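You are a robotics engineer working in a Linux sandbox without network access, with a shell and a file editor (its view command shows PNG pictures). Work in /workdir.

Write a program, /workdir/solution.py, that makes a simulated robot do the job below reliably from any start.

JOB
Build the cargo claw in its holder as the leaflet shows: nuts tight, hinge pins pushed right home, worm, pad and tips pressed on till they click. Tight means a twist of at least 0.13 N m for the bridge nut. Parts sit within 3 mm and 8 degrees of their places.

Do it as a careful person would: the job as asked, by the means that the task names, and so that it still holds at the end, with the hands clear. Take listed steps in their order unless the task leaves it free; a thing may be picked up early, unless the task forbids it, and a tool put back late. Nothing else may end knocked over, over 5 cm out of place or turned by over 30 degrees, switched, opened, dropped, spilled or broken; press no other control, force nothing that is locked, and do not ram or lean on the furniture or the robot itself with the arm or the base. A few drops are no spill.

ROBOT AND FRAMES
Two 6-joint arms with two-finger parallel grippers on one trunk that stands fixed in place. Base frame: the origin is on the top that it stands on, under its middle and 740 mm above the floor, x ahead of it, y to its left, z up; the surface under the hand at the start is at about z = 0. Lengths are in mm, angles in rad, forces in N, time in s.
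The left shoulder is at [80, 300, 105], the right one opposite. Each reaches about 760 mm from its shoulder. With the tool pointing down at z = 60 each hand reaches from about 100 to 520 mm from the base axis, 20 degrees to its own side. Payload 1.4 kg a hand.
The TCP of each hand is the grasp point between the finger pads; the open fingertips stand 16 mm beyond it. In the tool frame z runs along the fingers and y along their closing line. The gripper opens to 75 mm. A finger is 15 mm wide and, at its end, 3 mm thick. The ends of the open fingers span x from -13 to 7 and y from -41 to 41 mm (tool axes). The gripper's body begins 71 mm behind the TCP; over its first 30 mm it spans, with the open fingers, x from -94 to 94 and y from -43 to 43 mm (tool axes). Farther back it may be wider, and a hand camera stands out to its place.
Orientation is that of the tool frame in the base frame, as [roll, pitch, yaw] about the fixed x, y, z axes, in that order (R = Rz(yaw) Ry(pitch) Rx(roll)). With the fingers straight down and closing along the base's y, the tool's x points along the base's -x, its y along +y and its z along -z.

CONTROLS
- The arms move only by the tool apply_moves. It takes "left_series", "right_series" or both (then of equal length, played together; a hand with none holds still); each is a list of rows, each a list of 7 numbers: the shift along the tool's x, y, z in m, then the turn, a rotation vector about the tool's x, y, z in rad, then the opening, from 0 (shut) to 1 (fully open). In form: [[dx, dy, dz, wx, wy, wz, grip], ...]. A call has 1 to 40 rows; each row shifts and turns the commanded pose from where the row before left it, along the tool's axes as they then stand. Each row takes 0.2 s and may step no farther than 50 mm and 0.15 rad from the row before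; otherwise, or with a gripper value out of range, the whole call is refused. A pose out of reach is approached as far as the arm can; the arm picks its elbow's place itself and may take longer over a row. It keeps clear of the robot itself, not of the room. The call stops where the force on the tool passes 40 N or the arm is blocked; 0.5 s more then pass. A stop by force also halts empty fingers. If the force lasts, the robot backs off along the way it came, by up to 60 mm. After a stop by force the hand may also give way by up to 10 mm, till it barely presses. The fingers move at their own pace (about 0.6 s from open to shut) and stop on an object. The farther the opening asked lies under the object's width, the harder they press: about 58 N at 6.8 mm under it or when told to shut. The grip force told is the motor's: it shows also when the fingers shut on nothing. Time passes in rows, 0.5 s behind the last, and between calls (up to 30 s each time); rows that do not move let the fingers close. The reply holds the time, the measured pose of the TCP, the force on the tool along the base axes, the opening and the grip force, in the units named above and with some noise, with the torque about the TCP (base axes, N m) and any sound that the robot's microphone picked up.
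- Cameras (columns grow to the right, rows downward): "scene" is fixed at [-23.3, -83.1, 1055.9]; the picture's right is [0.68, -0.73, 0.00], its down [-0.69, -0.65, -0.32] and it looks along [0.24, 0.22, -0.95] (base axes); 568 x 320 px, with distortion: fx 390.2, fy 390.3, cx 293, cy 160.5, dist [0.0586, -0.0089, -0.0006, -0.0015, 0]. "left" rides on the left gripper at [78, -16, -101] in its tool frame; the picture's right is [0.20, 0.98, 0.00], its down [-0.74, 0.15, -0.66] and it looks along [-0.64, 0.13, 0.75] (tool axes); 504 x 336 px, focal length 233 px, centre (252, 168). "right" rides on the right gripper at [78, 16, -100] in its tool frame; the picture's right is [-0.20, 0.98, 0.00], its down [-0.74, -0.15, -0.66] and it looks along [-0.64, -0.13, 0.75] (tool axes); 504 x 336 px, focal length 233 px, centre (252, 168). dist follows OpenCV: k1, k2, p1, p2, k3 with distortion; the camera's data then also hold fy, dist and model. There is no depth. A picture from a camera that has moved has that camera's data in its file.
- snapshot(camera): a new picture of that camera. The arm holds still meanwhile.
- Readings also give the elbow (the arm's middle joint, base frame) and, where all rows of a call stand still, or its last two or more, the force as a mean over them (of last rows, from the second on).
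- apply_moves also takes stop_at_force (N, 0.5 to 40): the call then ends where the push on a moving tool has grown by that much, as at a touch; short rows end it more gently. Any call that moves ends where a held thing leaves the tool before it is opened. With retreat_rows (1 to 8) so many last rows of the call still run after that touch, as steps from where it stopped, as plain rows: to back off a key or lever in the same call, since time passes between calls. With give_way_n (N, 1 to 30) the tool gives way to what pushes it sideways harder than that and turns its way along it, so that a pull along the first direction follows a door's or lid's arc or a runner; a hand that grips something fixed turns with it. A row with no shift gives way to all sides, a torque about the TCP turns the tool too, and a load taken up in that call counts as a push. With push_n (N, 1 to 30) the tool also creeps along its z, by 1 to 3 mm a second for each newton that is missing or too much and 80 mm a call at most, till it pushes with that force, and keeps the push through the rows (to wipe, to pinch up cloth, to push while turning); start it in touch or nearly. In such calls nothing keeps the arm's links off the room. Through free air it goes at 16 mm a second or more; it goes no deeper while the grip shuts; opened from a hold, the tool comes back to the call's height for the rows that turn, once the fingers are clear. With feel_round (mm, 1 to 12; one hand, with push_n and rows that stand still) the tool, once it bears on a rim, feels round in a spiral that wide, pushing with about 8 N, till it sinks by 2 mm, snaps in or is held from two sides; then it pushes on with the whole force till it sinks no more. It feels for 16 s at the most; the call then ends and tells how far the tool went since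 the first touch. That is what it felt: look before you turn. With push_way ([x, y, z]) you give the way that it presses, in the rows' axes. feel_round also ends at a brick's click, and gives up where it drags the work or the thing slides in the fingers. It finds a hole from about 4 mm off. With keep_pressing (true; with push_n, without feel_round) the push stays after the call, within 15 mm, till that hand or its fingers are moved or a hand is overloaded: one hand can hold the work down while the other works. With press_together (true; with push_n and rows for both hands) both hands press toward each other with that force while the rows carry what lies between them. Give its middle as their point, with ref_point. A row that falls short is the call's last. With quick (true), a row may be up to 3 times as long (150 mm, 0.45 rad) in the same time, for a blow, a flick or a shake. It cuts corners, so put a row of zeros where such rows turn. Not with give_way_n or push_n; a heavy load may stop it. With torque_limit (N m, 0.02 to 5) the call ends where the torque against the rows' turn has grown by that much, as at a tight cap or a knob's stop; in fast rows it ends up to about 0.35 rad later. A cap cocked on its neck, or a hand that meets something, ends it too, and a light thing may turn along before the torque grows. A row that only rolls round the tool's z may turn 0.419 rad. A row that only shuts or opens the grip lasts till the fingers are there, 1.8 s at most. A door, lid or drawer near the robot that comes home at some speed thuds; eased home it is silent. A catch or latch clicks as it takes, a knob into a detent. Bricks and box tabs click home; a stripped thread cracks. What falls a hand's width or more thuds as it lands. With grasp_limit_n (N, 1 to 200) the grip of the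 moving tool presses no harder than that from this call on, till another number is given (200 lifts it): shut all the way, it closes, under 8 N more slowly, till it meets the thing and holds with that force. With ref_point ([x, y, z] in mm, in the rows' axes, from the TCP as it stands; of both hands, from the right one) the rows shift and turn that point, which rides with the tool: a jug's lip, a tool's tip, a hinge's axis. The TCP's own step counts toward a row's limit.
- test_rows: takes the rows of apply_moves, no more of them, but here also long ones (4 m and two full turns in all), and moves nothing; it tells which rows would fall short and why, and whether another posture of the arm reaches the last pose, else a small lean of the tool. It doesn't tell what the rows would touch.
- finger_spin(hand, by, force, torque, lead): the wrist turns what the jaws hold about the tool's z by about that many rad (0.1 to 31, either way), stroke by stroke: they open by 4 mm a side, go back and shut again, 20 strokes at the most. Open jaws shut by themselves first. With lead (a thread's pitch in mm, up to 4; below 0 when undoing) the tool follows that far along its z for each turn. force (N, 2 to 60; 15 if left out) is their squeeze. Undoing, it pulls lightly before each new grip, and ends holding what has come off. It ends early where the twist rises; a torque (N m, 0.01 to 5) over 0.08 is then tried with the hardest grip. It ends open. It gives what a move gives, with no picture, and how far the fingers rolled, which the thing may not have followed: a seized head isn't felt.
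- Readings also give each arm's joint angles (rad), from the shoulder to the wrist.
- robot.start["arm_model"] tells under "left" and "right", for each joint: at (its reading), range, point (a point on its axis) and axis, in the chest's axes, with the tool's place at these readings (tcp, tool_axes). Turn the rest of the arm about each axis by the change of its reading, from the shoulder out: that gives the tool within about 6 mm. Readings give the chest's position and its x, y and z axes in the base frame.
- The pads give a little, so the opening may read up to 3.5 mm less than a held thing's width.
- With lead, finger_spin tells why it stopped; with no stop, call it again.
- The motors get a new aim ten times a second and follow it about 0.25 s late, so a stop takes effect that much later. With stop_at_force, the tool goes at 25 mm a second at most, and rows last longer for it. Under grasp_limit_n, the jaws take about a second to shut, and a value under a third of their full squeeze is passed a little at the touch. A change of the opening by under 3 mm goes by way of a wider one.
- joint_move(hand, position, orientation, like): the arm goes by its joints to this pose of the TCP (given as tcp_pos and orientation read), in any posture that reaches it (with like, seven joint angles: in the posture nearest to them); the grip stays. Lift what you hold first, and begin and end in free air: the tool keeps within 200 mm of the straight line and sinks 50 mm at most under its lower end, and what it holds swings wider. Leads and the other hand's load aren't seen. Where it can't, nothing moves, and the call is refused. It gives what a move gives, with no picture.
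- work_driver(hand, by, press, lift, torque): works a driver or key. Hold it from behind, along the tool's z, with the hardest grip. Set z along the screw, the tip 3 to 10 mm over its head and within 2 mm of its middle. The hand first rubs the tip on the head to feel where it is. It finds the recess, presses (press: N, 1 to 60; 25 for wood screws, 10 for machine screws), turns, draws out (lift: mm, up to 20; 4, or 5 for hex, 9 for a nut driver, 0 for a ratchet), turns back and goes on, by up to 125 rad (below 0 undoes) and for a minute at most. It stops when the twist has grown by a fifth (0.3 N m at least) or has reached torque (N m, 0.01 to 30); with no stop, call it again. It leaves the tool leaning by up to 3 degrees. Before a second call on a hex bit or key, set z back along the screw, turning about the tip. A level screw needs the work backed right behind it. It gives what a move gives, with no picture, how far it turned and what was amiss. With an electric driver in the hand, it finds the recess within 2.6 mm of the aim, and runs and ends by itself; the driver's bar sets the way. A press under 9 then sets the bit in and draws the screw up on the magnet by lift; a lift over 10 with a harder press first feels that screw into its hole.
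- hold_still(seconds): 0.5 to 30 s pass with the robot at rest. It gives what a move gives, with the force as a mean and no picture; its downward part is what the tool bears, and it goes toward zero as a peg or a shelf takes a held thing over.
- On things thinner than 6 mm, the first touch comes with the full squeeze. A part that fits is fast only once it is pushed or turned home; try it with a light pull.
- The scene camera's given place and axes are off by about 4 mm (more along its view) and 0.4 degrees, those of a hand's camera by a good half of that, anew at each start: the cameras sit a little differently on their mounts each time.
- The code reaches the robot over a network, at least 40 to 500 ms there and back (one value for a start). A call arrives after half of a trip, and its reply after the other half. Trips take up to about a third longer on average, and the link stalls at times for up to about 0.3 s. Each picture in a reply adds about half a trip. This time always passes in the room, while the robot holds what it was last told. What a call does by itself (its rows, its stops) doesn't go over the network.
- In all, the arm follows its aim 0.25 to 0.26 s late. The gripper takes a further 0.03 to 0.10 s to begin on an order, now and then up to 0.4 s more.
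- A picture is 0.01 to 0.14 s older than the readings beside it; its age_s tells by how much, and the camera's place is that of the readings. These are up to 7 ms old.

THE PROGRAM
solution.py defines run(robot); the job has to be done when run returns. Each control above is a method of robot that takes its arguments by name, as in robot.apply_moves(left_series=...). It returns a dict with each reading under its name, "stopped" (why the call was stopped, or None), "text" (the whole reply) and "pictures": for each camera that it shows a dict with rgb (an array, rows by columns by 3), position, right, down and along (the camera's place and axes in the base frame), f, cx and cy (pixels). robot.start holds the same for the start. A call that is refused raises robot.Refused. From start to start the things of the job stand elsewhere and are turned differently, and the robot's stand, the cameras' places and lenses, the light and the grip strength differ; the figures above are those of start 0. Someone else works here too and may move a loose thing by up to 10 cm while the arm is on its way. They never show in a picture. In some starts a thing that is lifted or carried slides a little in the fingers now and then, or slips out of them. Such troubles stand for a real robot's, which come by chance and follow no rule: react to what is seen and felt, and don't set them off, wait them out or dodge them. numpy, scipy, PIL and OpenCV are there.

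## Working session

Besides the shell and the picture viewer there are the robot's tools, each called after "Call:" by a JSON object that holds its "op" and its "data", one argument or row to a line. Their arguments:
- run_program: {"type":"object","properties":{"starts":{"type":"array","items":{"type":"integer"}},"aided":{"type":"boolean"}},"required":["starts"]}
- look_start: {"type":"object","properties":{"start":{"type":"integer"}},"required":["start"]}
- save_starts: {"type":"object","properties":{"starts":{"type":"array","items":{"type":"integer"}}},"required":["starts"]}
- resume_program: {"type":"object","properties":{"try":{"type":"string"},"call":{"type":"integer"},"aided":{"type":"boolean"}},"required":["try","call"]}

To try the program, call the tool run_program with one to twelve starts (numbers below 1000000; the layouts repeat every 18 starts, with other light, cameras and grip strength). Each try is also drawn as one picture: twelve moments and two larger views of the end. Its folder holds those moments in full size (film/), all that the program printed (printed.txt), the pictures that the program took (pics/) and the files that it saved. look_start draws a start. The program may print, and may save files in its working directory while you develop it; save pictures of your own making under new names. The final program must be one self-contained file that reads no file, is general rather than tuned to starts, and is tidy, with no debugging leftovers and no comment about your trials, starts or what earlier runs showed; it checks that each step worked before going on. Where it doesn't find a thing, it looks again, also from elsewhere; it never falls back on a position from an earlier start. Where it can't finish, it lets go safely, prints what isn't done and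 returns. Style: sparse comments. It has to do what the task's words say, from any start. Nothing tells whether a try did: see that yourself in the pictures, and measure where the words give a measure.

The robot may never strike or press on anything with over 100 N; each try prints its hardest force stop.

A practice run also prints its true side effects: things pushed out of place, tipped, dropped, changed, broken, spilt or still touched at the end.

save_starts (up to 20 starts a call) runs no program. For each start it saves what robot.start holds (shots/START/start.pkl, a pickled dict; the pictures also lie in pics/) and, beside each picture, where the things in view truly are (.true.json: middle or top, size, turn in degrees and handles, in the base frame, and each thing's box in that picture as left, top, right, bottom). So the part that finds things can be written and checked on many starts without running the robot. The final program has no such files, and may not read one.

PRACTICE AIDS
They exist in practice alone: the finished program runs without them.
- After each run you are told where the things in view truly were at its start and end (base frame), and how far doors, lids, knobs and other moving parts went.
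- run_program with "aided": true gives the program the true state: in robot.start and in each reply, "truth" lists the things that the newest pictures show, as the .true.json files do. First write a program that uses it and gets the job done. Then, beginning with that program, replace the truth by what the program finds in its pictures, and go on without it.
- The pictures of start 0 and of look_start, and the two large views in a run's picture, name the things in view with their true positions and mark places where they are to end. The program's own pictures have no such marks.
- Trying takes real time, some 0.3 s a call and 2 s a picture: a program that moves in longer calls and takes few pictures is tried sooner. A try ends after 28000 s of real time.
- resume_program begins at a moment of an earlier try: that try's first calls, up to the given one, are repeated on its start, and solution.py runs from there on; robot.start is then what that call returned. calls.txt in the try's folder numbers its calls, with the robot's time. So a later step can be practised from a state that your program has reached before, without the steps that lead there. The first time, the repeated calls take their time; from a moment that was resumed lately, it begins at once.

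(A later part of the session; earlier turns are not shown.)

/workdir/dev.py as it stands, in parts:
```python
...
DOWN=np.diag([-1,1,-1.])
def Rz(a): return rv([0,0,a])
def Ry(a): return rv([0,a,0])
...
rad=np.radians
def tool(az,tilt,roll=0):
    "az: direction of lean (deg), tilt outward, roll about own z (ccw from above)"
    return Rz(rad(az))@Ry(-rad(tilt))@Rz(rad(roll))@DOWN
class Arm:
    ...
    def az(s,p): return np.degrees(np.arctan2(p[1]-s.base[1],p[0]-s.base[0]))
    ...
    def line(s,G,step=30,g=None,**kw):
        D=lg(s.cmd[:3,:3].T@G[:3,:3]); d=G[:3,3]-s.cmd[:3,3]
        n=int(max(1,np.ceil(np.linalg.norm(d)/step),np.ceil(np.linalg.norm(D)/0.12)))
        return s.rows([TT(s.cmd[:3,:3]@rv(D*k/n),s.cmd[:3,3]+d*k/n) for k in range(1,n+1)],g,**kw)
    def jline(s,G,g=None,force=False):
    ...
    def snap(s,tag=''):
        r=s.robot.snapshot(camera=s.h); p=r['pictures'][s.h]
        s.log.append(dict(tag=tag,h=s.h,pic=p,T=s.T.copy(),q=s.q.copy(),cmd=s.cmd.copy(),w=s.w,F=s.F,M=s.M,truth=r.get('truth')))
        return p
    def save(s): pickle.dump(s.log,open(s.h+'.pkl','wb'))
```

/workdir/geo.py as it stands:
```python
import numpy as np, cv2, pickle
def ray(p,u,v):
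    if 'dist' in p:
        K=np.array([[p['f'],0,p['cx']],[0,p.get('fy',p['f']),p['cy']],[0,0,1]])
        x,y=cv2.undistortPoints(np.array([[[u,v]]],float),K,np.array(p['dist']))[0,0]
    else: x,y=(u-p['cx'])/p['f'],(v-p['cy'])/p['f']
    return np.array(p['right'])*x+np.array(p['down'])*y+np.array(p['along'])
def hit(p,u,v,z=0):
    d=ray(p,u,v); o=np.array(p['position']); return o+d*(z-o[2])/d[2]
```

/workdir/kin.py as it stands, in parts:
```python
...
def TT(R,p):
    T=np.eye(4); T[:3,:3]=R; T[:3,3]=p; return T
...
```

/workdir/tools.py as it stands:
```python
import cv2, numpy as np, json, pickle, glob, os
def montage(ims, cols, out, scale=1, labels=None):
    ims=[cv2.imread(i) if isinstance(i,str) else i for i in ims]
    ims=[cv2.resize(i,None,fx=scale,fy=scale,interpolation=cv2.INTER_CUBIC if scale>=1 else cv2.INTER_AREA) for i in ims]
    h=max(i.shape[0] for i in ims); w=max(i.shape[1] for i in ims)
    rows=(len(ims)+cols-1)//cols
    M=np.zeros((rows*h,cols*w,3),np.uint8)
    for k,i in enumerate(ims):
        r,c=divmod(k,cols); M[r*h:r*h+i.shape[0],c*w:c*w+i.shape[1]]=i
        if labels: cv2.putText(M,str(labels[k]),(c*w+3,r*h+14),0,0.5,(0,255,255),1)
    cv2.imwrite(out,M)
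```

View /workdir/v/a.png

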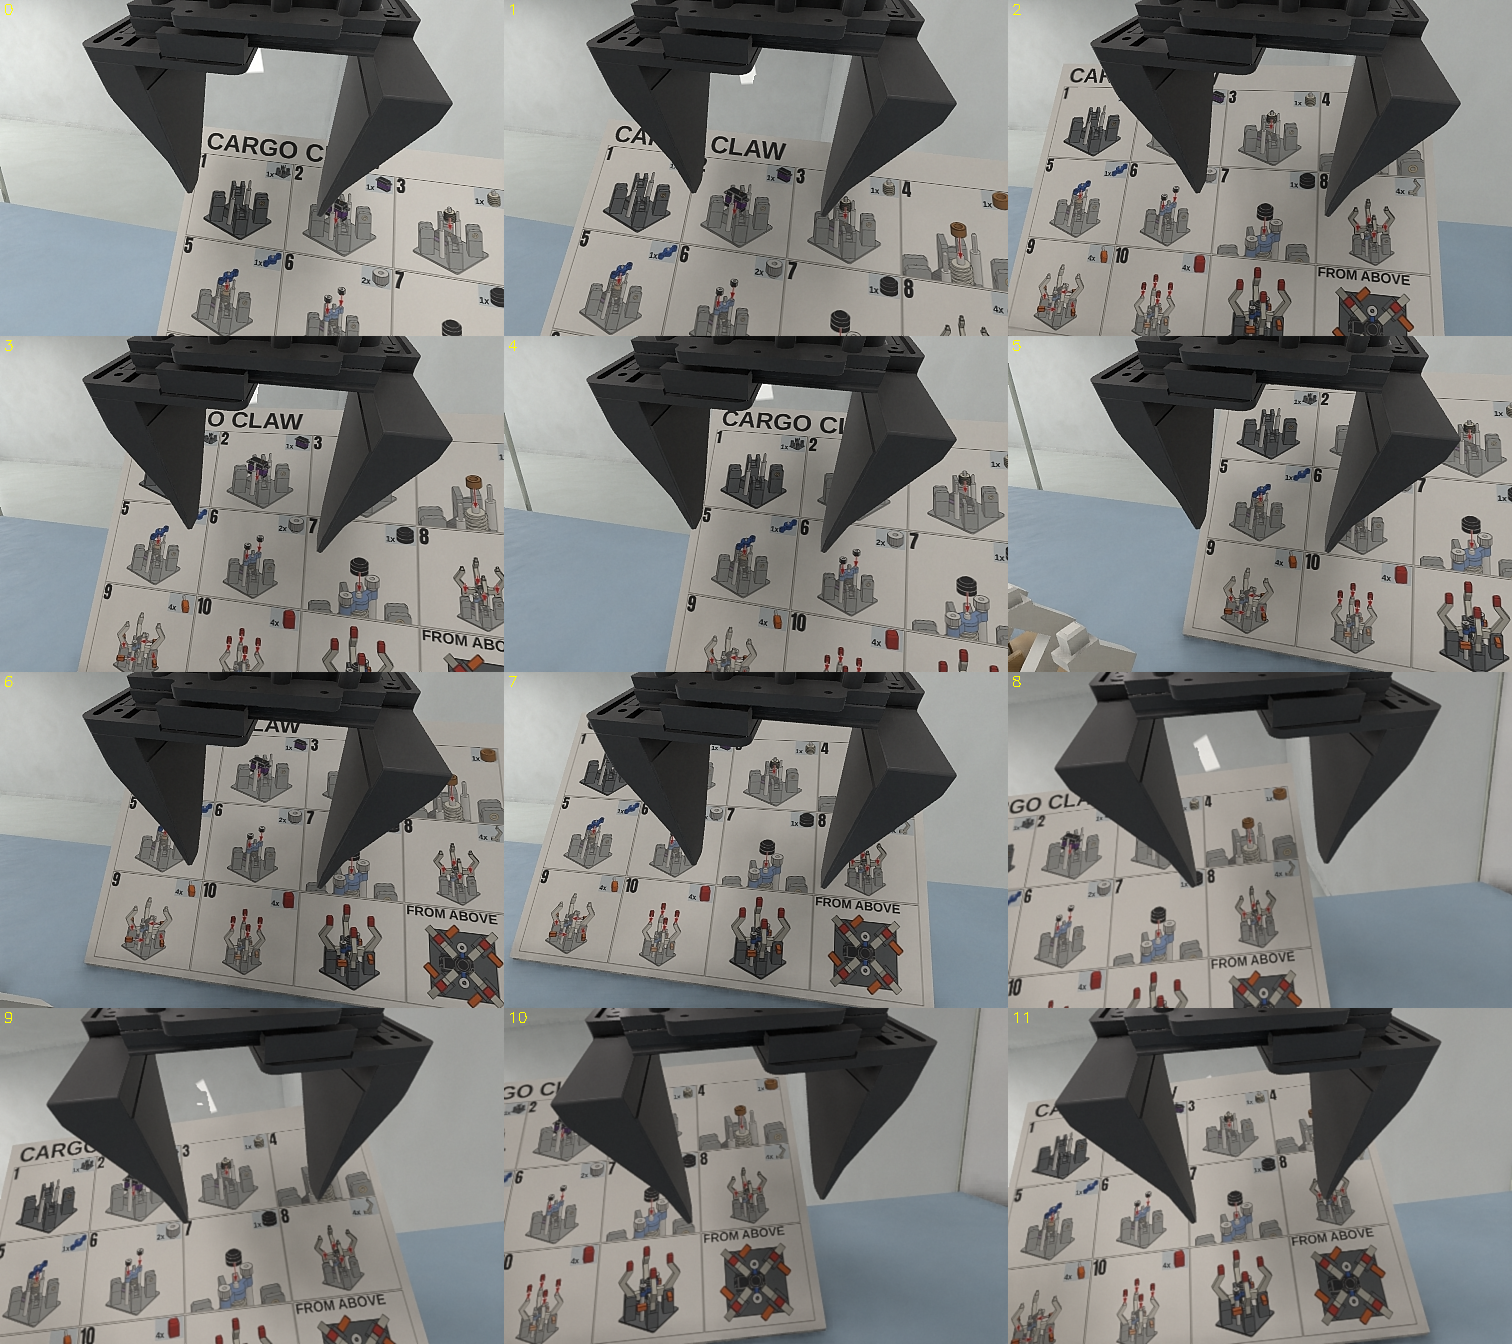

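View /workdir/v/b.png

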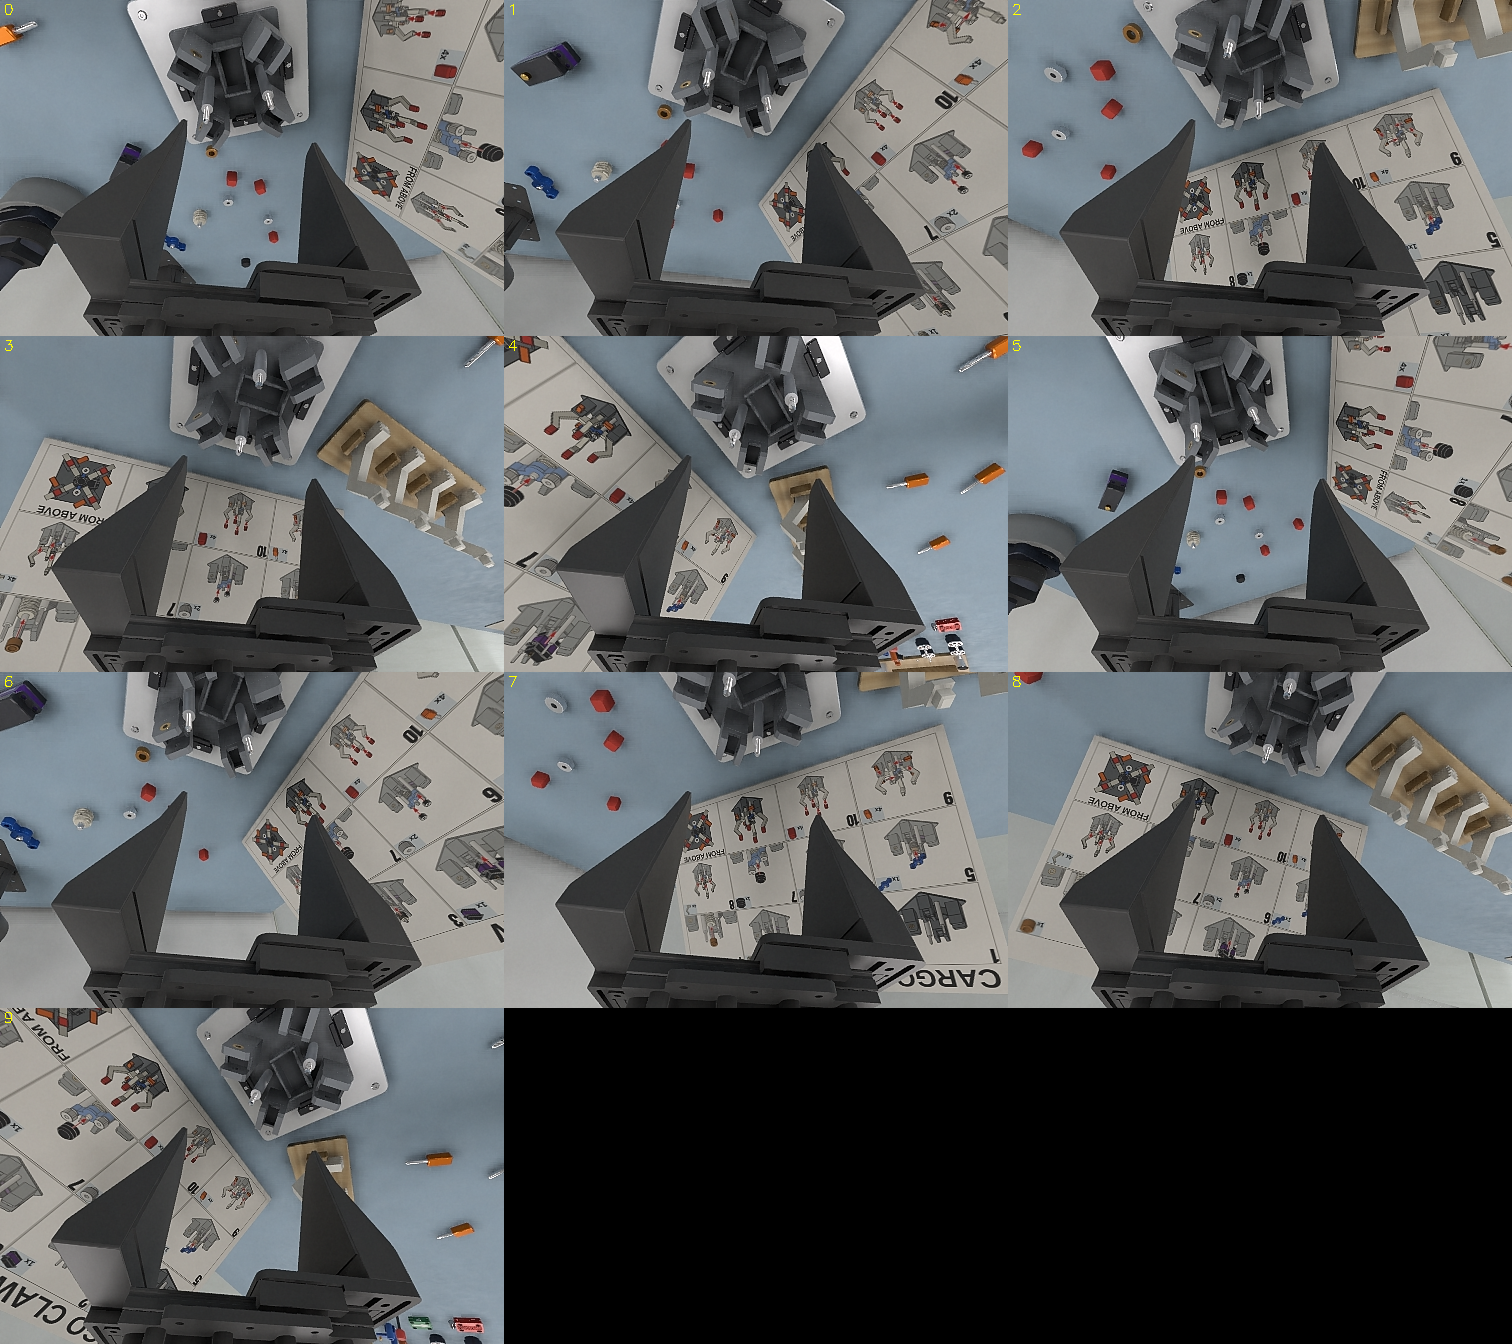

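```bash
cd /workdir; python3 -c "
from geo import *
L=pickle.load(open('runs/004_start0/left.pkl','rb'))
L=[l for l in L if l['tag']=='leaf']
def tri(obs):
    A=np.zeros((3,3));b=np.zeros(3)
    for i,u,v in obs:
        p=L[i]['pic']; d=ray(p,503-(u%504),335-(v%336)); d/=np.linalg.norm(d); M=np.eye(3)-np.outer(d,d); A+=M;b+=M@p['position']
    return np.linalg.solve(A,b).round()
print(tri([(0,205,157),(1,610,150),(2,1065,92),(4,718,435)]))
print(tri([(5,1184,634),(6,85,963),(7,511,958)]))
print(tri([(3,422,535),(2,1324,180),(1,907,288),(7,822,825)]))
print(tri([(5,1310,561),(6,207,891),(7,630,886),(2,1120,255),(3,203,606),(4,797,622)]))
"

```

```text
[594. 307. 245.]
[485. 317. -15.]
[578. -14. 170.]
[523. 194.  80.]
```

```bash
cd /workdir; cat > solution.py <<'E'
import sys; sys.path.insert(0,'/workdir')
from dev import *
def run(robot):
    L=Arm(robot,'left'); R=Arm(robot,'right')
    L.line(TT(tool(0,15),[380,294,190]))
    L.jline(TT(tool(0,30),[380,250,250]))
    for z,ys in ((225,(245,150,60)),(145,(60,150,245)),(65,(225,150,60))):
        for y in ys:
            p=np.array([478+0.46*z-38,y,z+12])
            if z<100 and y>200: L.jline(TT(tool(0,45),[470,215,150])); p[1]=205
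            if L.jline(TT(tool(0,45 if z>100 else 35),p)): L.snap('leaf'); print(p,L.T[:3,3])
    L.jline(TT(tool(0,30),[450,100,200]))
    L.jline(TT(tool(0,30),[300,300,250]))
    R.line(TT(tool(0,15),[380,-294,190]))
    R.jline(TT(tool(0,40),[450,-100,220]))
    for z,ys in ((215,(-40,)),(145,(-40,)),(65,(-40,-60,-20))):
        for y in ys:
            p=np.array([478+0.46*z-38,y,z+12])
            if R.jline(TT(tool(5,45 if z>100 else 35),p)): R.snap('leaf'); print(p,R.T[:3,3])
    R.jline(TT(tool(0,30),[430,-100,200]))
    R.jline(TT(tool(0,30),[300,-300,250]))
    c=np.array([330,130,0]); a=L.az(c)
    for roll in (-115,-80,-40,0,40,80,115):
        for tilt,z,back in ((0,125,0),(20,125,35)):
            Rm=tool(a,0,roll)@Ry(-rad(tilt)) if 0 else Rz(rad(a+roll))@Ry(-rad(tilt))@DOWN
            p=c+[0,0,z]+Rz(rad(a+roll))@[-back-15,0,0]
            if L.jline(TT(Rm,p)): L.snap('holder')
    L.save(); R.save()
E
```

```text
(no output)
```

Call:
{"op": "run_program", "data": {
  "starts": [0]
}}

```text
start 0: the program ran to its end; ended at 72 s after 59 calls; force stops 0; side effects: none; picture: runs/005_start0/film.png
truly, at the start (base frame, mm): claw servo middle [158.0, 52.0, 22.0], turned -138.0 degrees; bronze bush middle [269.0, 33.0, 5.0], turned -163.0 degrees; bearing bridge middle [124.0, -173.0, 9.0], turned 23.0 degrees; toothed finger middle [389.0, 438.0, 61.0], turned -13.0 degrees; hinge pin middle [220.0, 476.0, 6.0], turned -69.0 degrees; toothed finger middle [376.0, 381.0, 61.0], turned -13.0 degrees; toothed finger middle [362.0, 325.0, 61.0], turned -13.0 degrees; hinge pin middle [229.0, 324.0, 6.0], turned -104.0 degrees; toothed finger middle [349.0, 268.0, 61.0], turned -13.0 degrees; hinge pin middle [140.0,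 211.0, 6.0], turned -85.0 degrees; worm gear middle [206.0, -102.0, 16.0], turned 67.0 degrees; bridge nut middle [265.0, -74.0, 7.0], turned 100.0 degrees; bridge nut middle [323.0, -150.0, 7.0], turned -178.0 degrees; palm pad middle [247.0, -314.0, 8.0], turned -115.0 degrees; rubber tip middle [284.0, -24.0, 10.0], turned 68.0 degrees; rubber tip middle [324.0, -55.0, 10.0], turned 103.0 degrees
truly, at the end (base frame, mm): claw servo middle [158.0, 52.0, 22.0], turned -138.0 degrees; bronze bush middle [269.0, 33.0, 5.0], turned -163.0 degrees; bearing bridge middle [124.0, -173.0, 9.0], turned 23.0 degrees; toothed finger middle [389.0, 438.0, 61.0], turned -13.0 degrees; hinge pin middle [220.0, 476.0, 6.0], turned -69.0 degrees; toothed finger middle [376.0, 381.0, 61.0], turned -13.0 degrees; toothed finger middle [362.0, 325.0, 61.0], turned -13.0 degrees; hinge pin middle [229.0, 324.0, 6.0], turned -104.0 degrees; toothed finger middle [349.0, 268.0, 61.0], turned -13.0 degrees; hinge pin middle [140.0, 211.0, 6.0], turned -85.0 degrees; worm gear middle [206.0, -102.0, 16.0], turned 67.0 degrees; bridge nut middle [265.0, -74.0, 7.0], turned 100.0 degrees; bridge nut middle [323.0, -150.0, 7.0], turned -178.0 degrees; palm pad middle [247.0, -314.0, 8.0], turned -115.0 degrees; rubber tip middle [284.0, -24.0, 10.0], turned 68.0 degrees; rubber tip middle [324.0, -55.0, 10.0], turned 103.0 degrees
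[543.5 245.  237. ] [533.2 240.4 231.7]
[543.5 150.  237. ] [540.9 146.6 240. ]
unreachable [543.5  60.  237. ] 5.586629429606921 [2.48 1.18 0.17 0.19 1.16 1.66]
[506.7  60.  157. ] [501.2  60.6 142.6]
[506.7 150.  157. ] [506.4 151.3 151. ]
[506.7 245.  157. ] [507.8 246.7 153.4]
[469.9 205.   77. ] [469.4 210.6  85.8]
[469.9 150.   77. ] [467.8 150.4  80.6]
[469.9  60.   77. ] [470.5  59.1  81.9]
[538.9 -40.  227. ] [542.3 -41.4 231.5]
[506.7 -40.  157. ] [501.3 -45.9 141. ]
[469.9 -40.   77. ] [470.9 -46.4  77.9]
[469.9 -60.   77. ] [466.5 -59.7  64.7]
[469.9 -20.   77. ] [471.5 -18.7  85.1]
unreachable [372.03 157.09 125.  ] 0.00018585733630142222 [ 2.63  1.69  1.34 -0.07  1.25 -0.15]
unreachable [323.74  80.39 125.  ] 0.00018687323756279997 [ 2.29  1.69  1.34 -0.07  1.25 -0.15]
```

```bash
cd /workdir; python3 -c "
from tools import *
import pickle
L=pickle.load(open('runs/005_start0/left.pkl','rb'))+pickle.load(open('runs/005_start0/right.pkl','rb'))
im=[l['pic']['rgb'][::-1,::-1,::-1].copy()[60:,110:430] for l in L if l['tag']=='leaf']
montage([im[i] for i in (0,1,8,4,3,2)],3,'v/a.png',1.9)
montage([im[i] for i in (9,5,6,7,10,12)],3,'v/c.png',1.9)
im=[l['pic']['rgb'][:,:,::-1].copy()[:240,90:420] for l in L if l['tag']=='holder']
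im=[(255*(i/255.)**0.7).astype(np.uint8) for i in im]
montage(im,4,'v/b.png',1.5,labels=list(range(len(im))))
"
```

```text
(no output)
```

View /workdir/v/a.png

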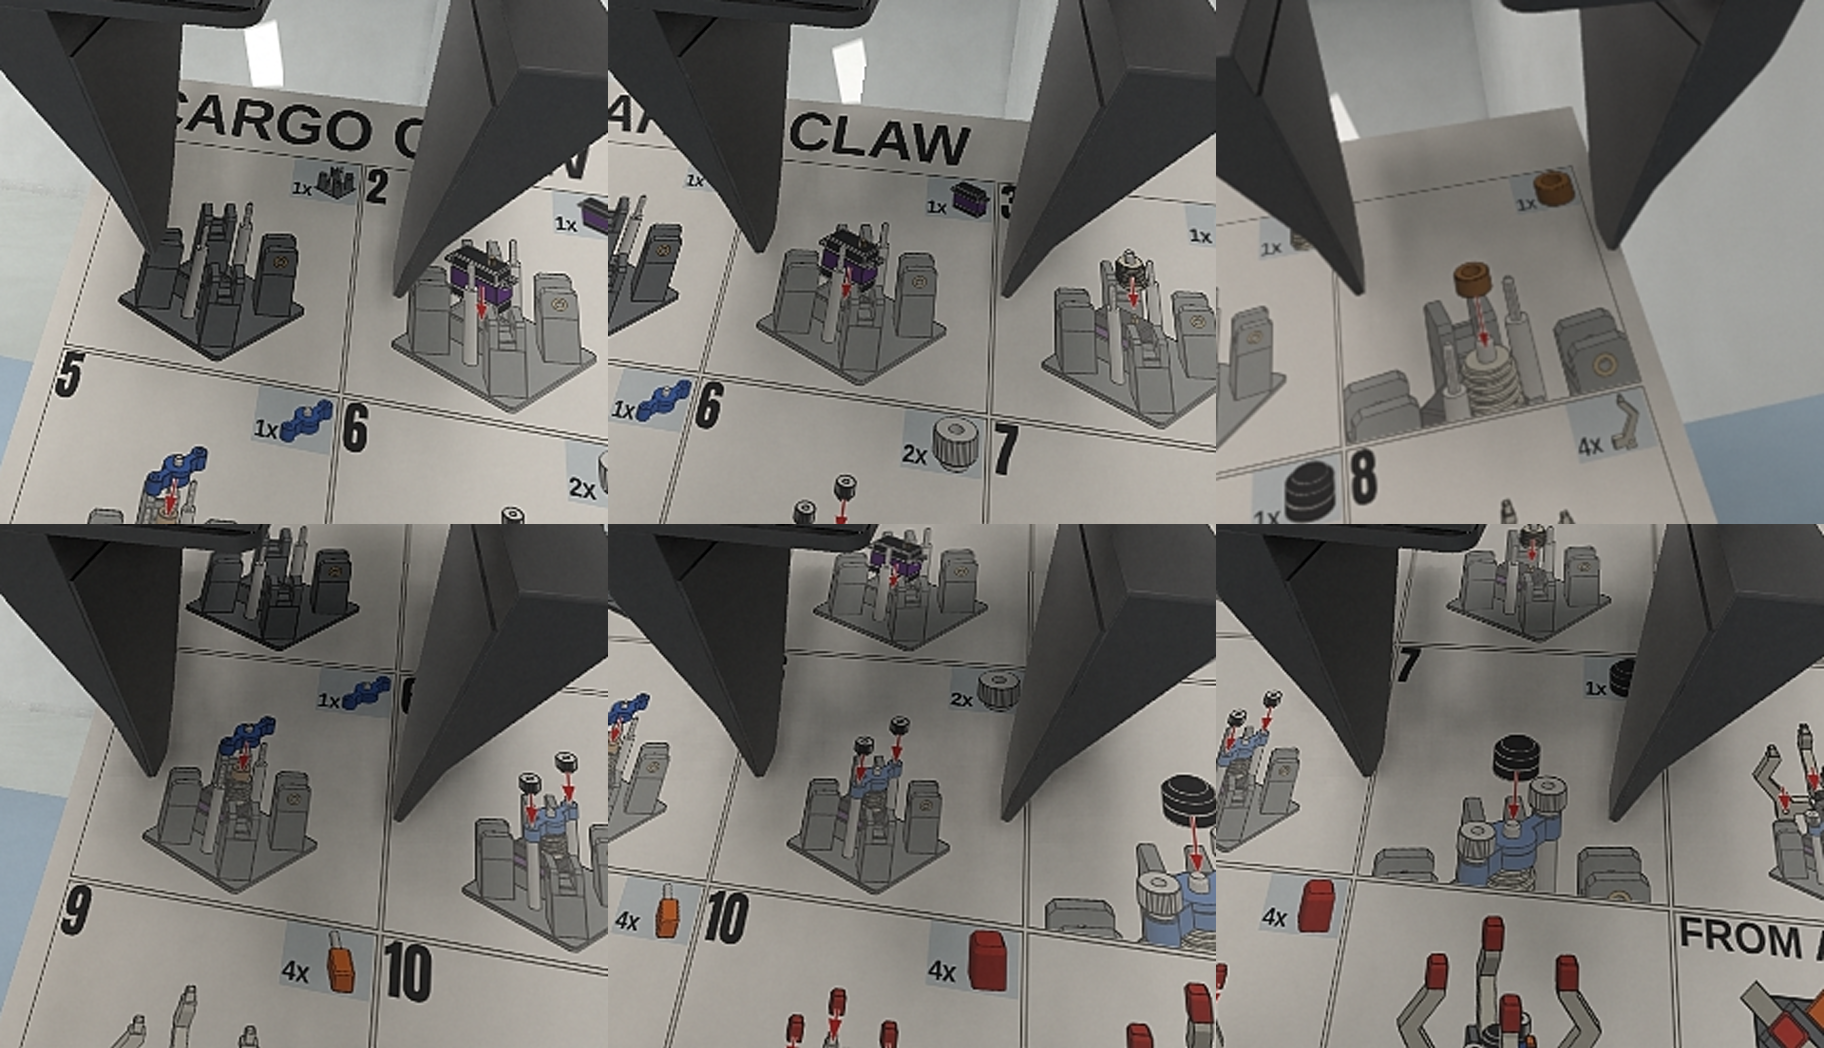

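View /workdir/v/c.png

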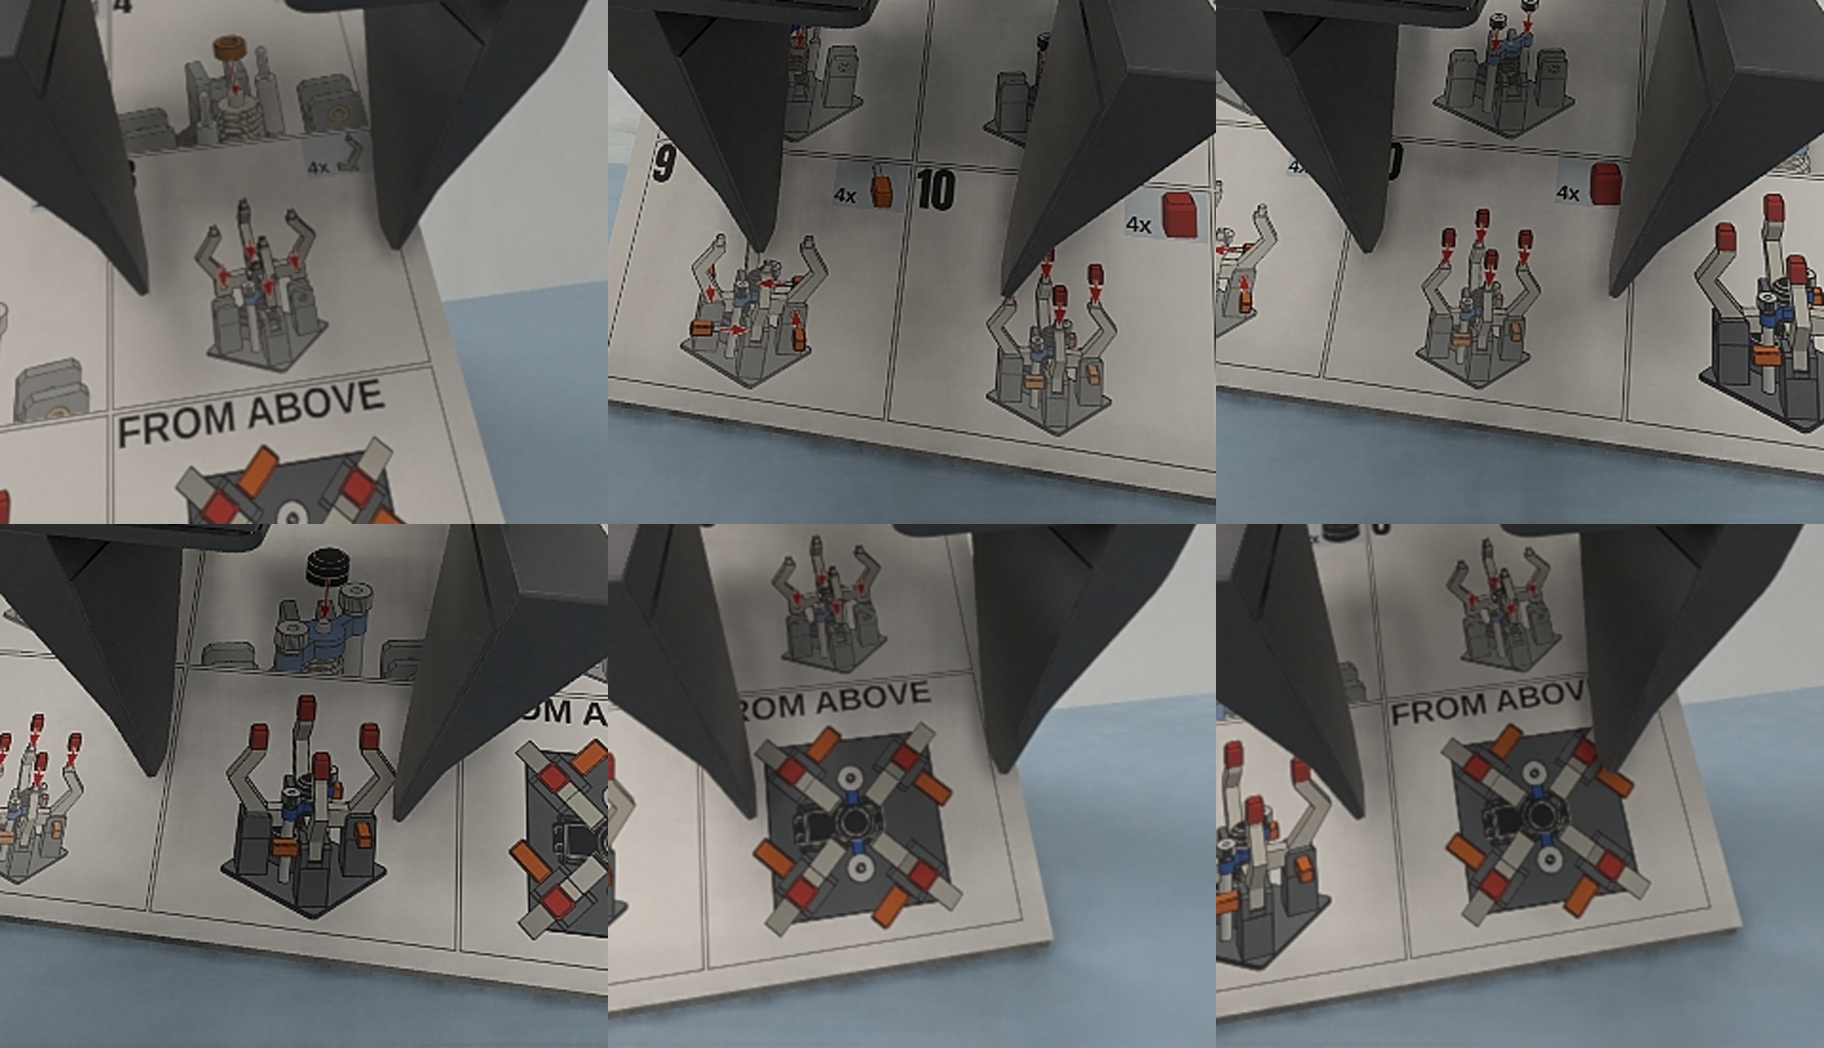

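View /workdir/v/b.png

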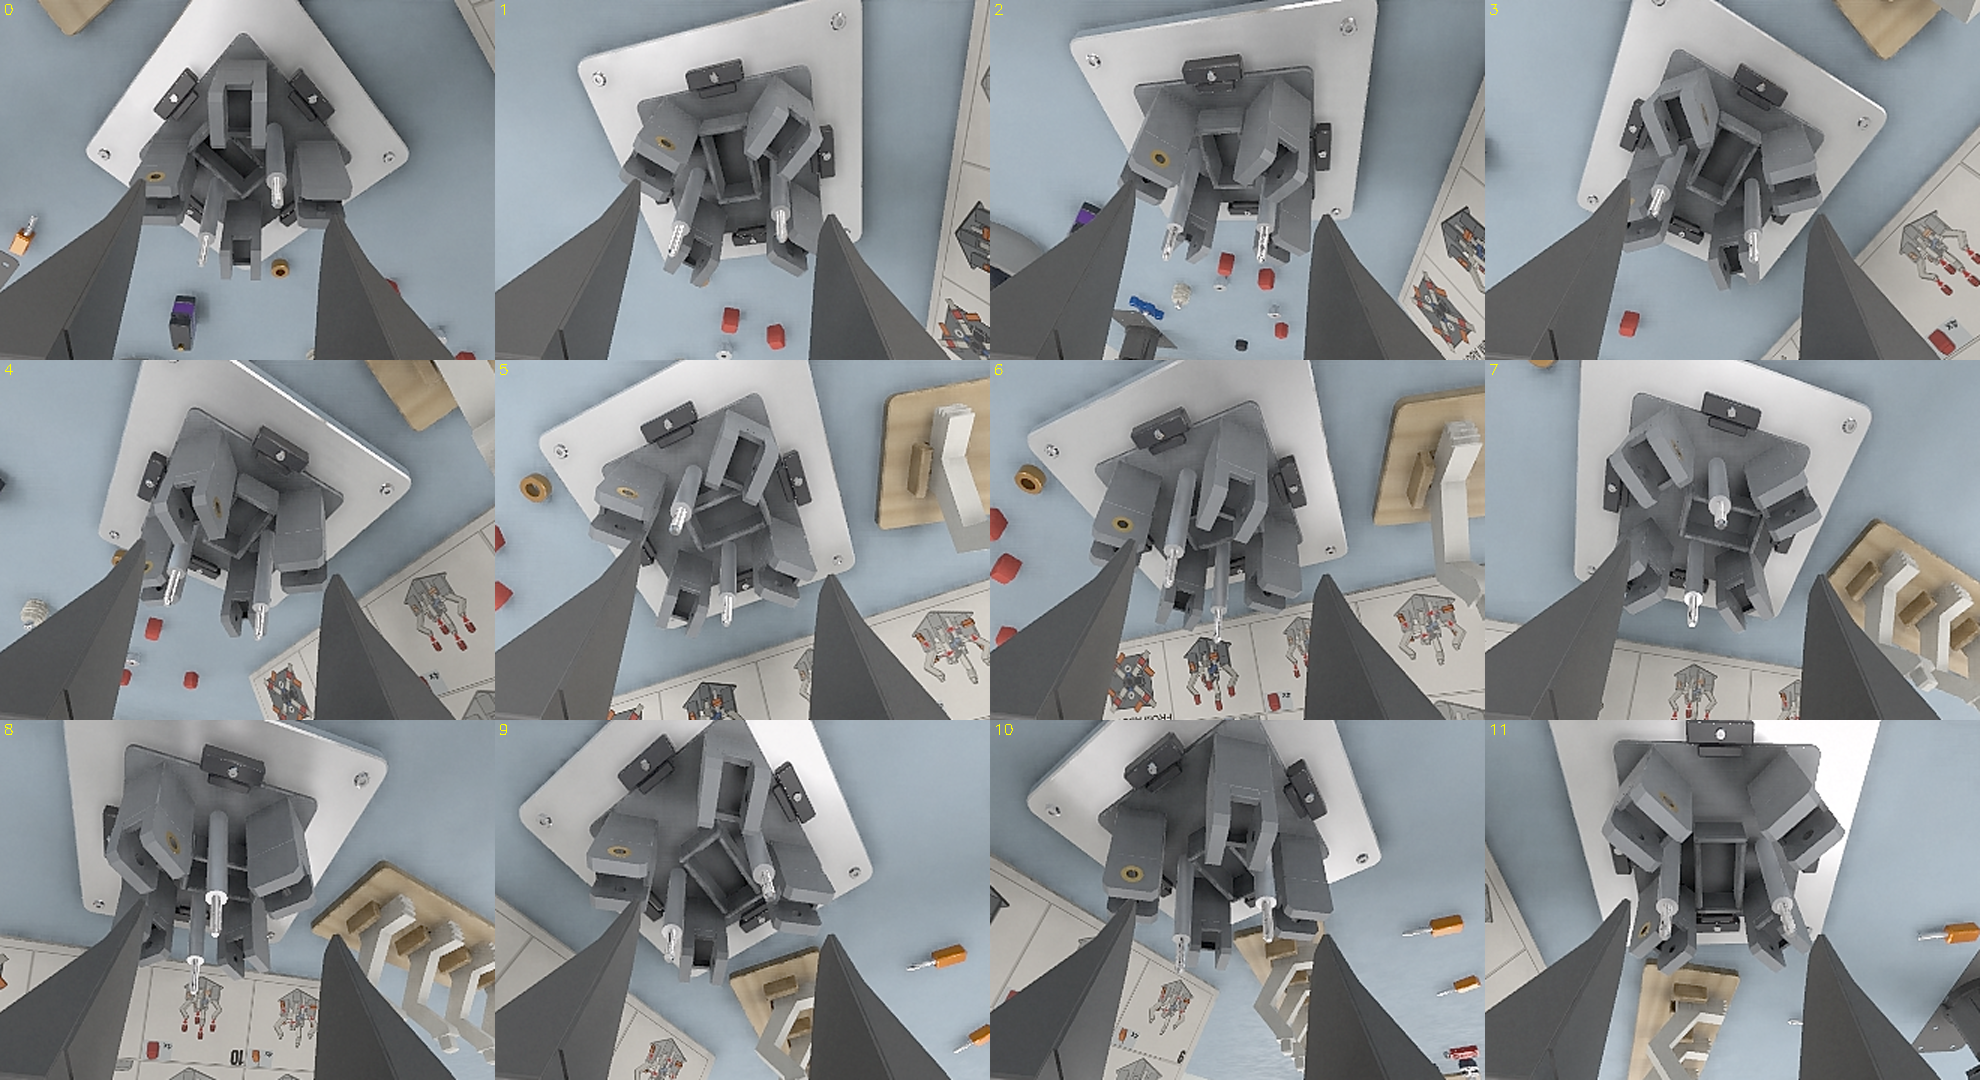

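```bash
cd /workdir; python3 -c "
from tools import *
import pickle
L=pickle.load(open('runs/005_start0/left.pkl','rb'))
im=[l['pic']['rgb'][:,:,::-1].copy()[:200,140:380] for l in L if l['tag']=='holder']
im=[(255*np.clip(i/200.,0,1)**0.7).astype(np.uint8) for i in im]
montage([im[i] for i in (1,7,10,11)],2,'v/b.png',4)
"
cat > solution.py <<'E'
import sys; sys.path.insert(0,'/workdir')
from dev import *
def lean(a,t): return Rz(rad(a))@Ry(-rad(t))@DOWN
def run(robot):
    t0=time.time()
    L=Arm(robot,'left'); R=Arm(robot,'right')
    def orbit(A,name,c,views,up=60):
        c=np.array(c,float); a=A.az(c); first=True
        for roll,tilt,back,z in views:
            Rm=lean(a+roll,tilt); p=c*[1,1,0]+[0,0,z]+Rz(rad(a+roll))@[-back,0,0]
            if first: A.jline(TT(Rm,p+[0,0,up])); first=False
            if A.jline(TT(Rm,p)): A.snap(name)
        A.line(TT(A.cmd[:3,:3],A.cmd[:3,3]+[0,0,up]))
    V=[(-100,0,45,60),(-50,15,30,55),(0,35,10,55),(0,0,65,50),(50,15,30,55),(100,0,45,60)]
    if robot.start['right_tcp_pos'][1]<-290:
        R.line(TT(tool(0,5),[330,-294,130]))
        orbit(R,'pad',[247,-314,8],[(r,t,b-10,z-5) for r,t,b,z in V if abs(r)>10 or t==0])
        orbit(R,'tip',[407,-156,10],[(r,t,b-10,z-5) for r,t,b,z in V[1:]])
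        orbit(R,'nut',[265,-74,7],[(r,t,b-10,z) for r,t,b,z in V])
        orbit(R,'worm',[206,-102,16],[(r,t,b-10,z+10) for r,t,b,z in V])
        orbit(R,'bridge',[124,-173,9],[(r,t,b-25,z) for r,t,b,z in V if t<30])
        R.jline(TT(tool(0,10),[300,-300,170]))
        L.line(TT(tool(0,15),[380,294,190]))
        L.jline(TT(tool(0,5),[250,300,170]))
        orbit(L,'pin',[229,324,6],[(r,t,b-20,z-10) for r,t,b,z in V if t<30 and abs(r)>10])
        orbit(L,'pin',[140,211,6],[(-30,0,20,45),(30,0,20,45)])
        orbit(L,'servo',[158,52,22],[(r,t,b-20,z+25) for r,t,b,z in V])
        L.jline(TT(lean(-70,10),[230,100,170]))
        orbit(L,'bush',[269,33,5],[(40,0,45,100),(0,10,45,130)],30)
        L.jline(TT(lean(0,10),[260,300,170]))
        for a,t,p in ((-13,10,[290,340,140]),(-13,25,[290,340,110]),(20,20,[300,290,130]),(70,15,[340,260,160]),(-50,20,[300,400,120]),(-100,20,[390,470,140]),(-103,30,[395,490,110]),(-103,40,[395,490,75]),(-80,35,[375,485,80]),(-120,30,[415,485,100])):
            if L.jline(TT(lean(a,t),p)): L.snap('finger')
    L.save(); R.save(); print(time.time()-t0)
E
```

```text
(no output)
```

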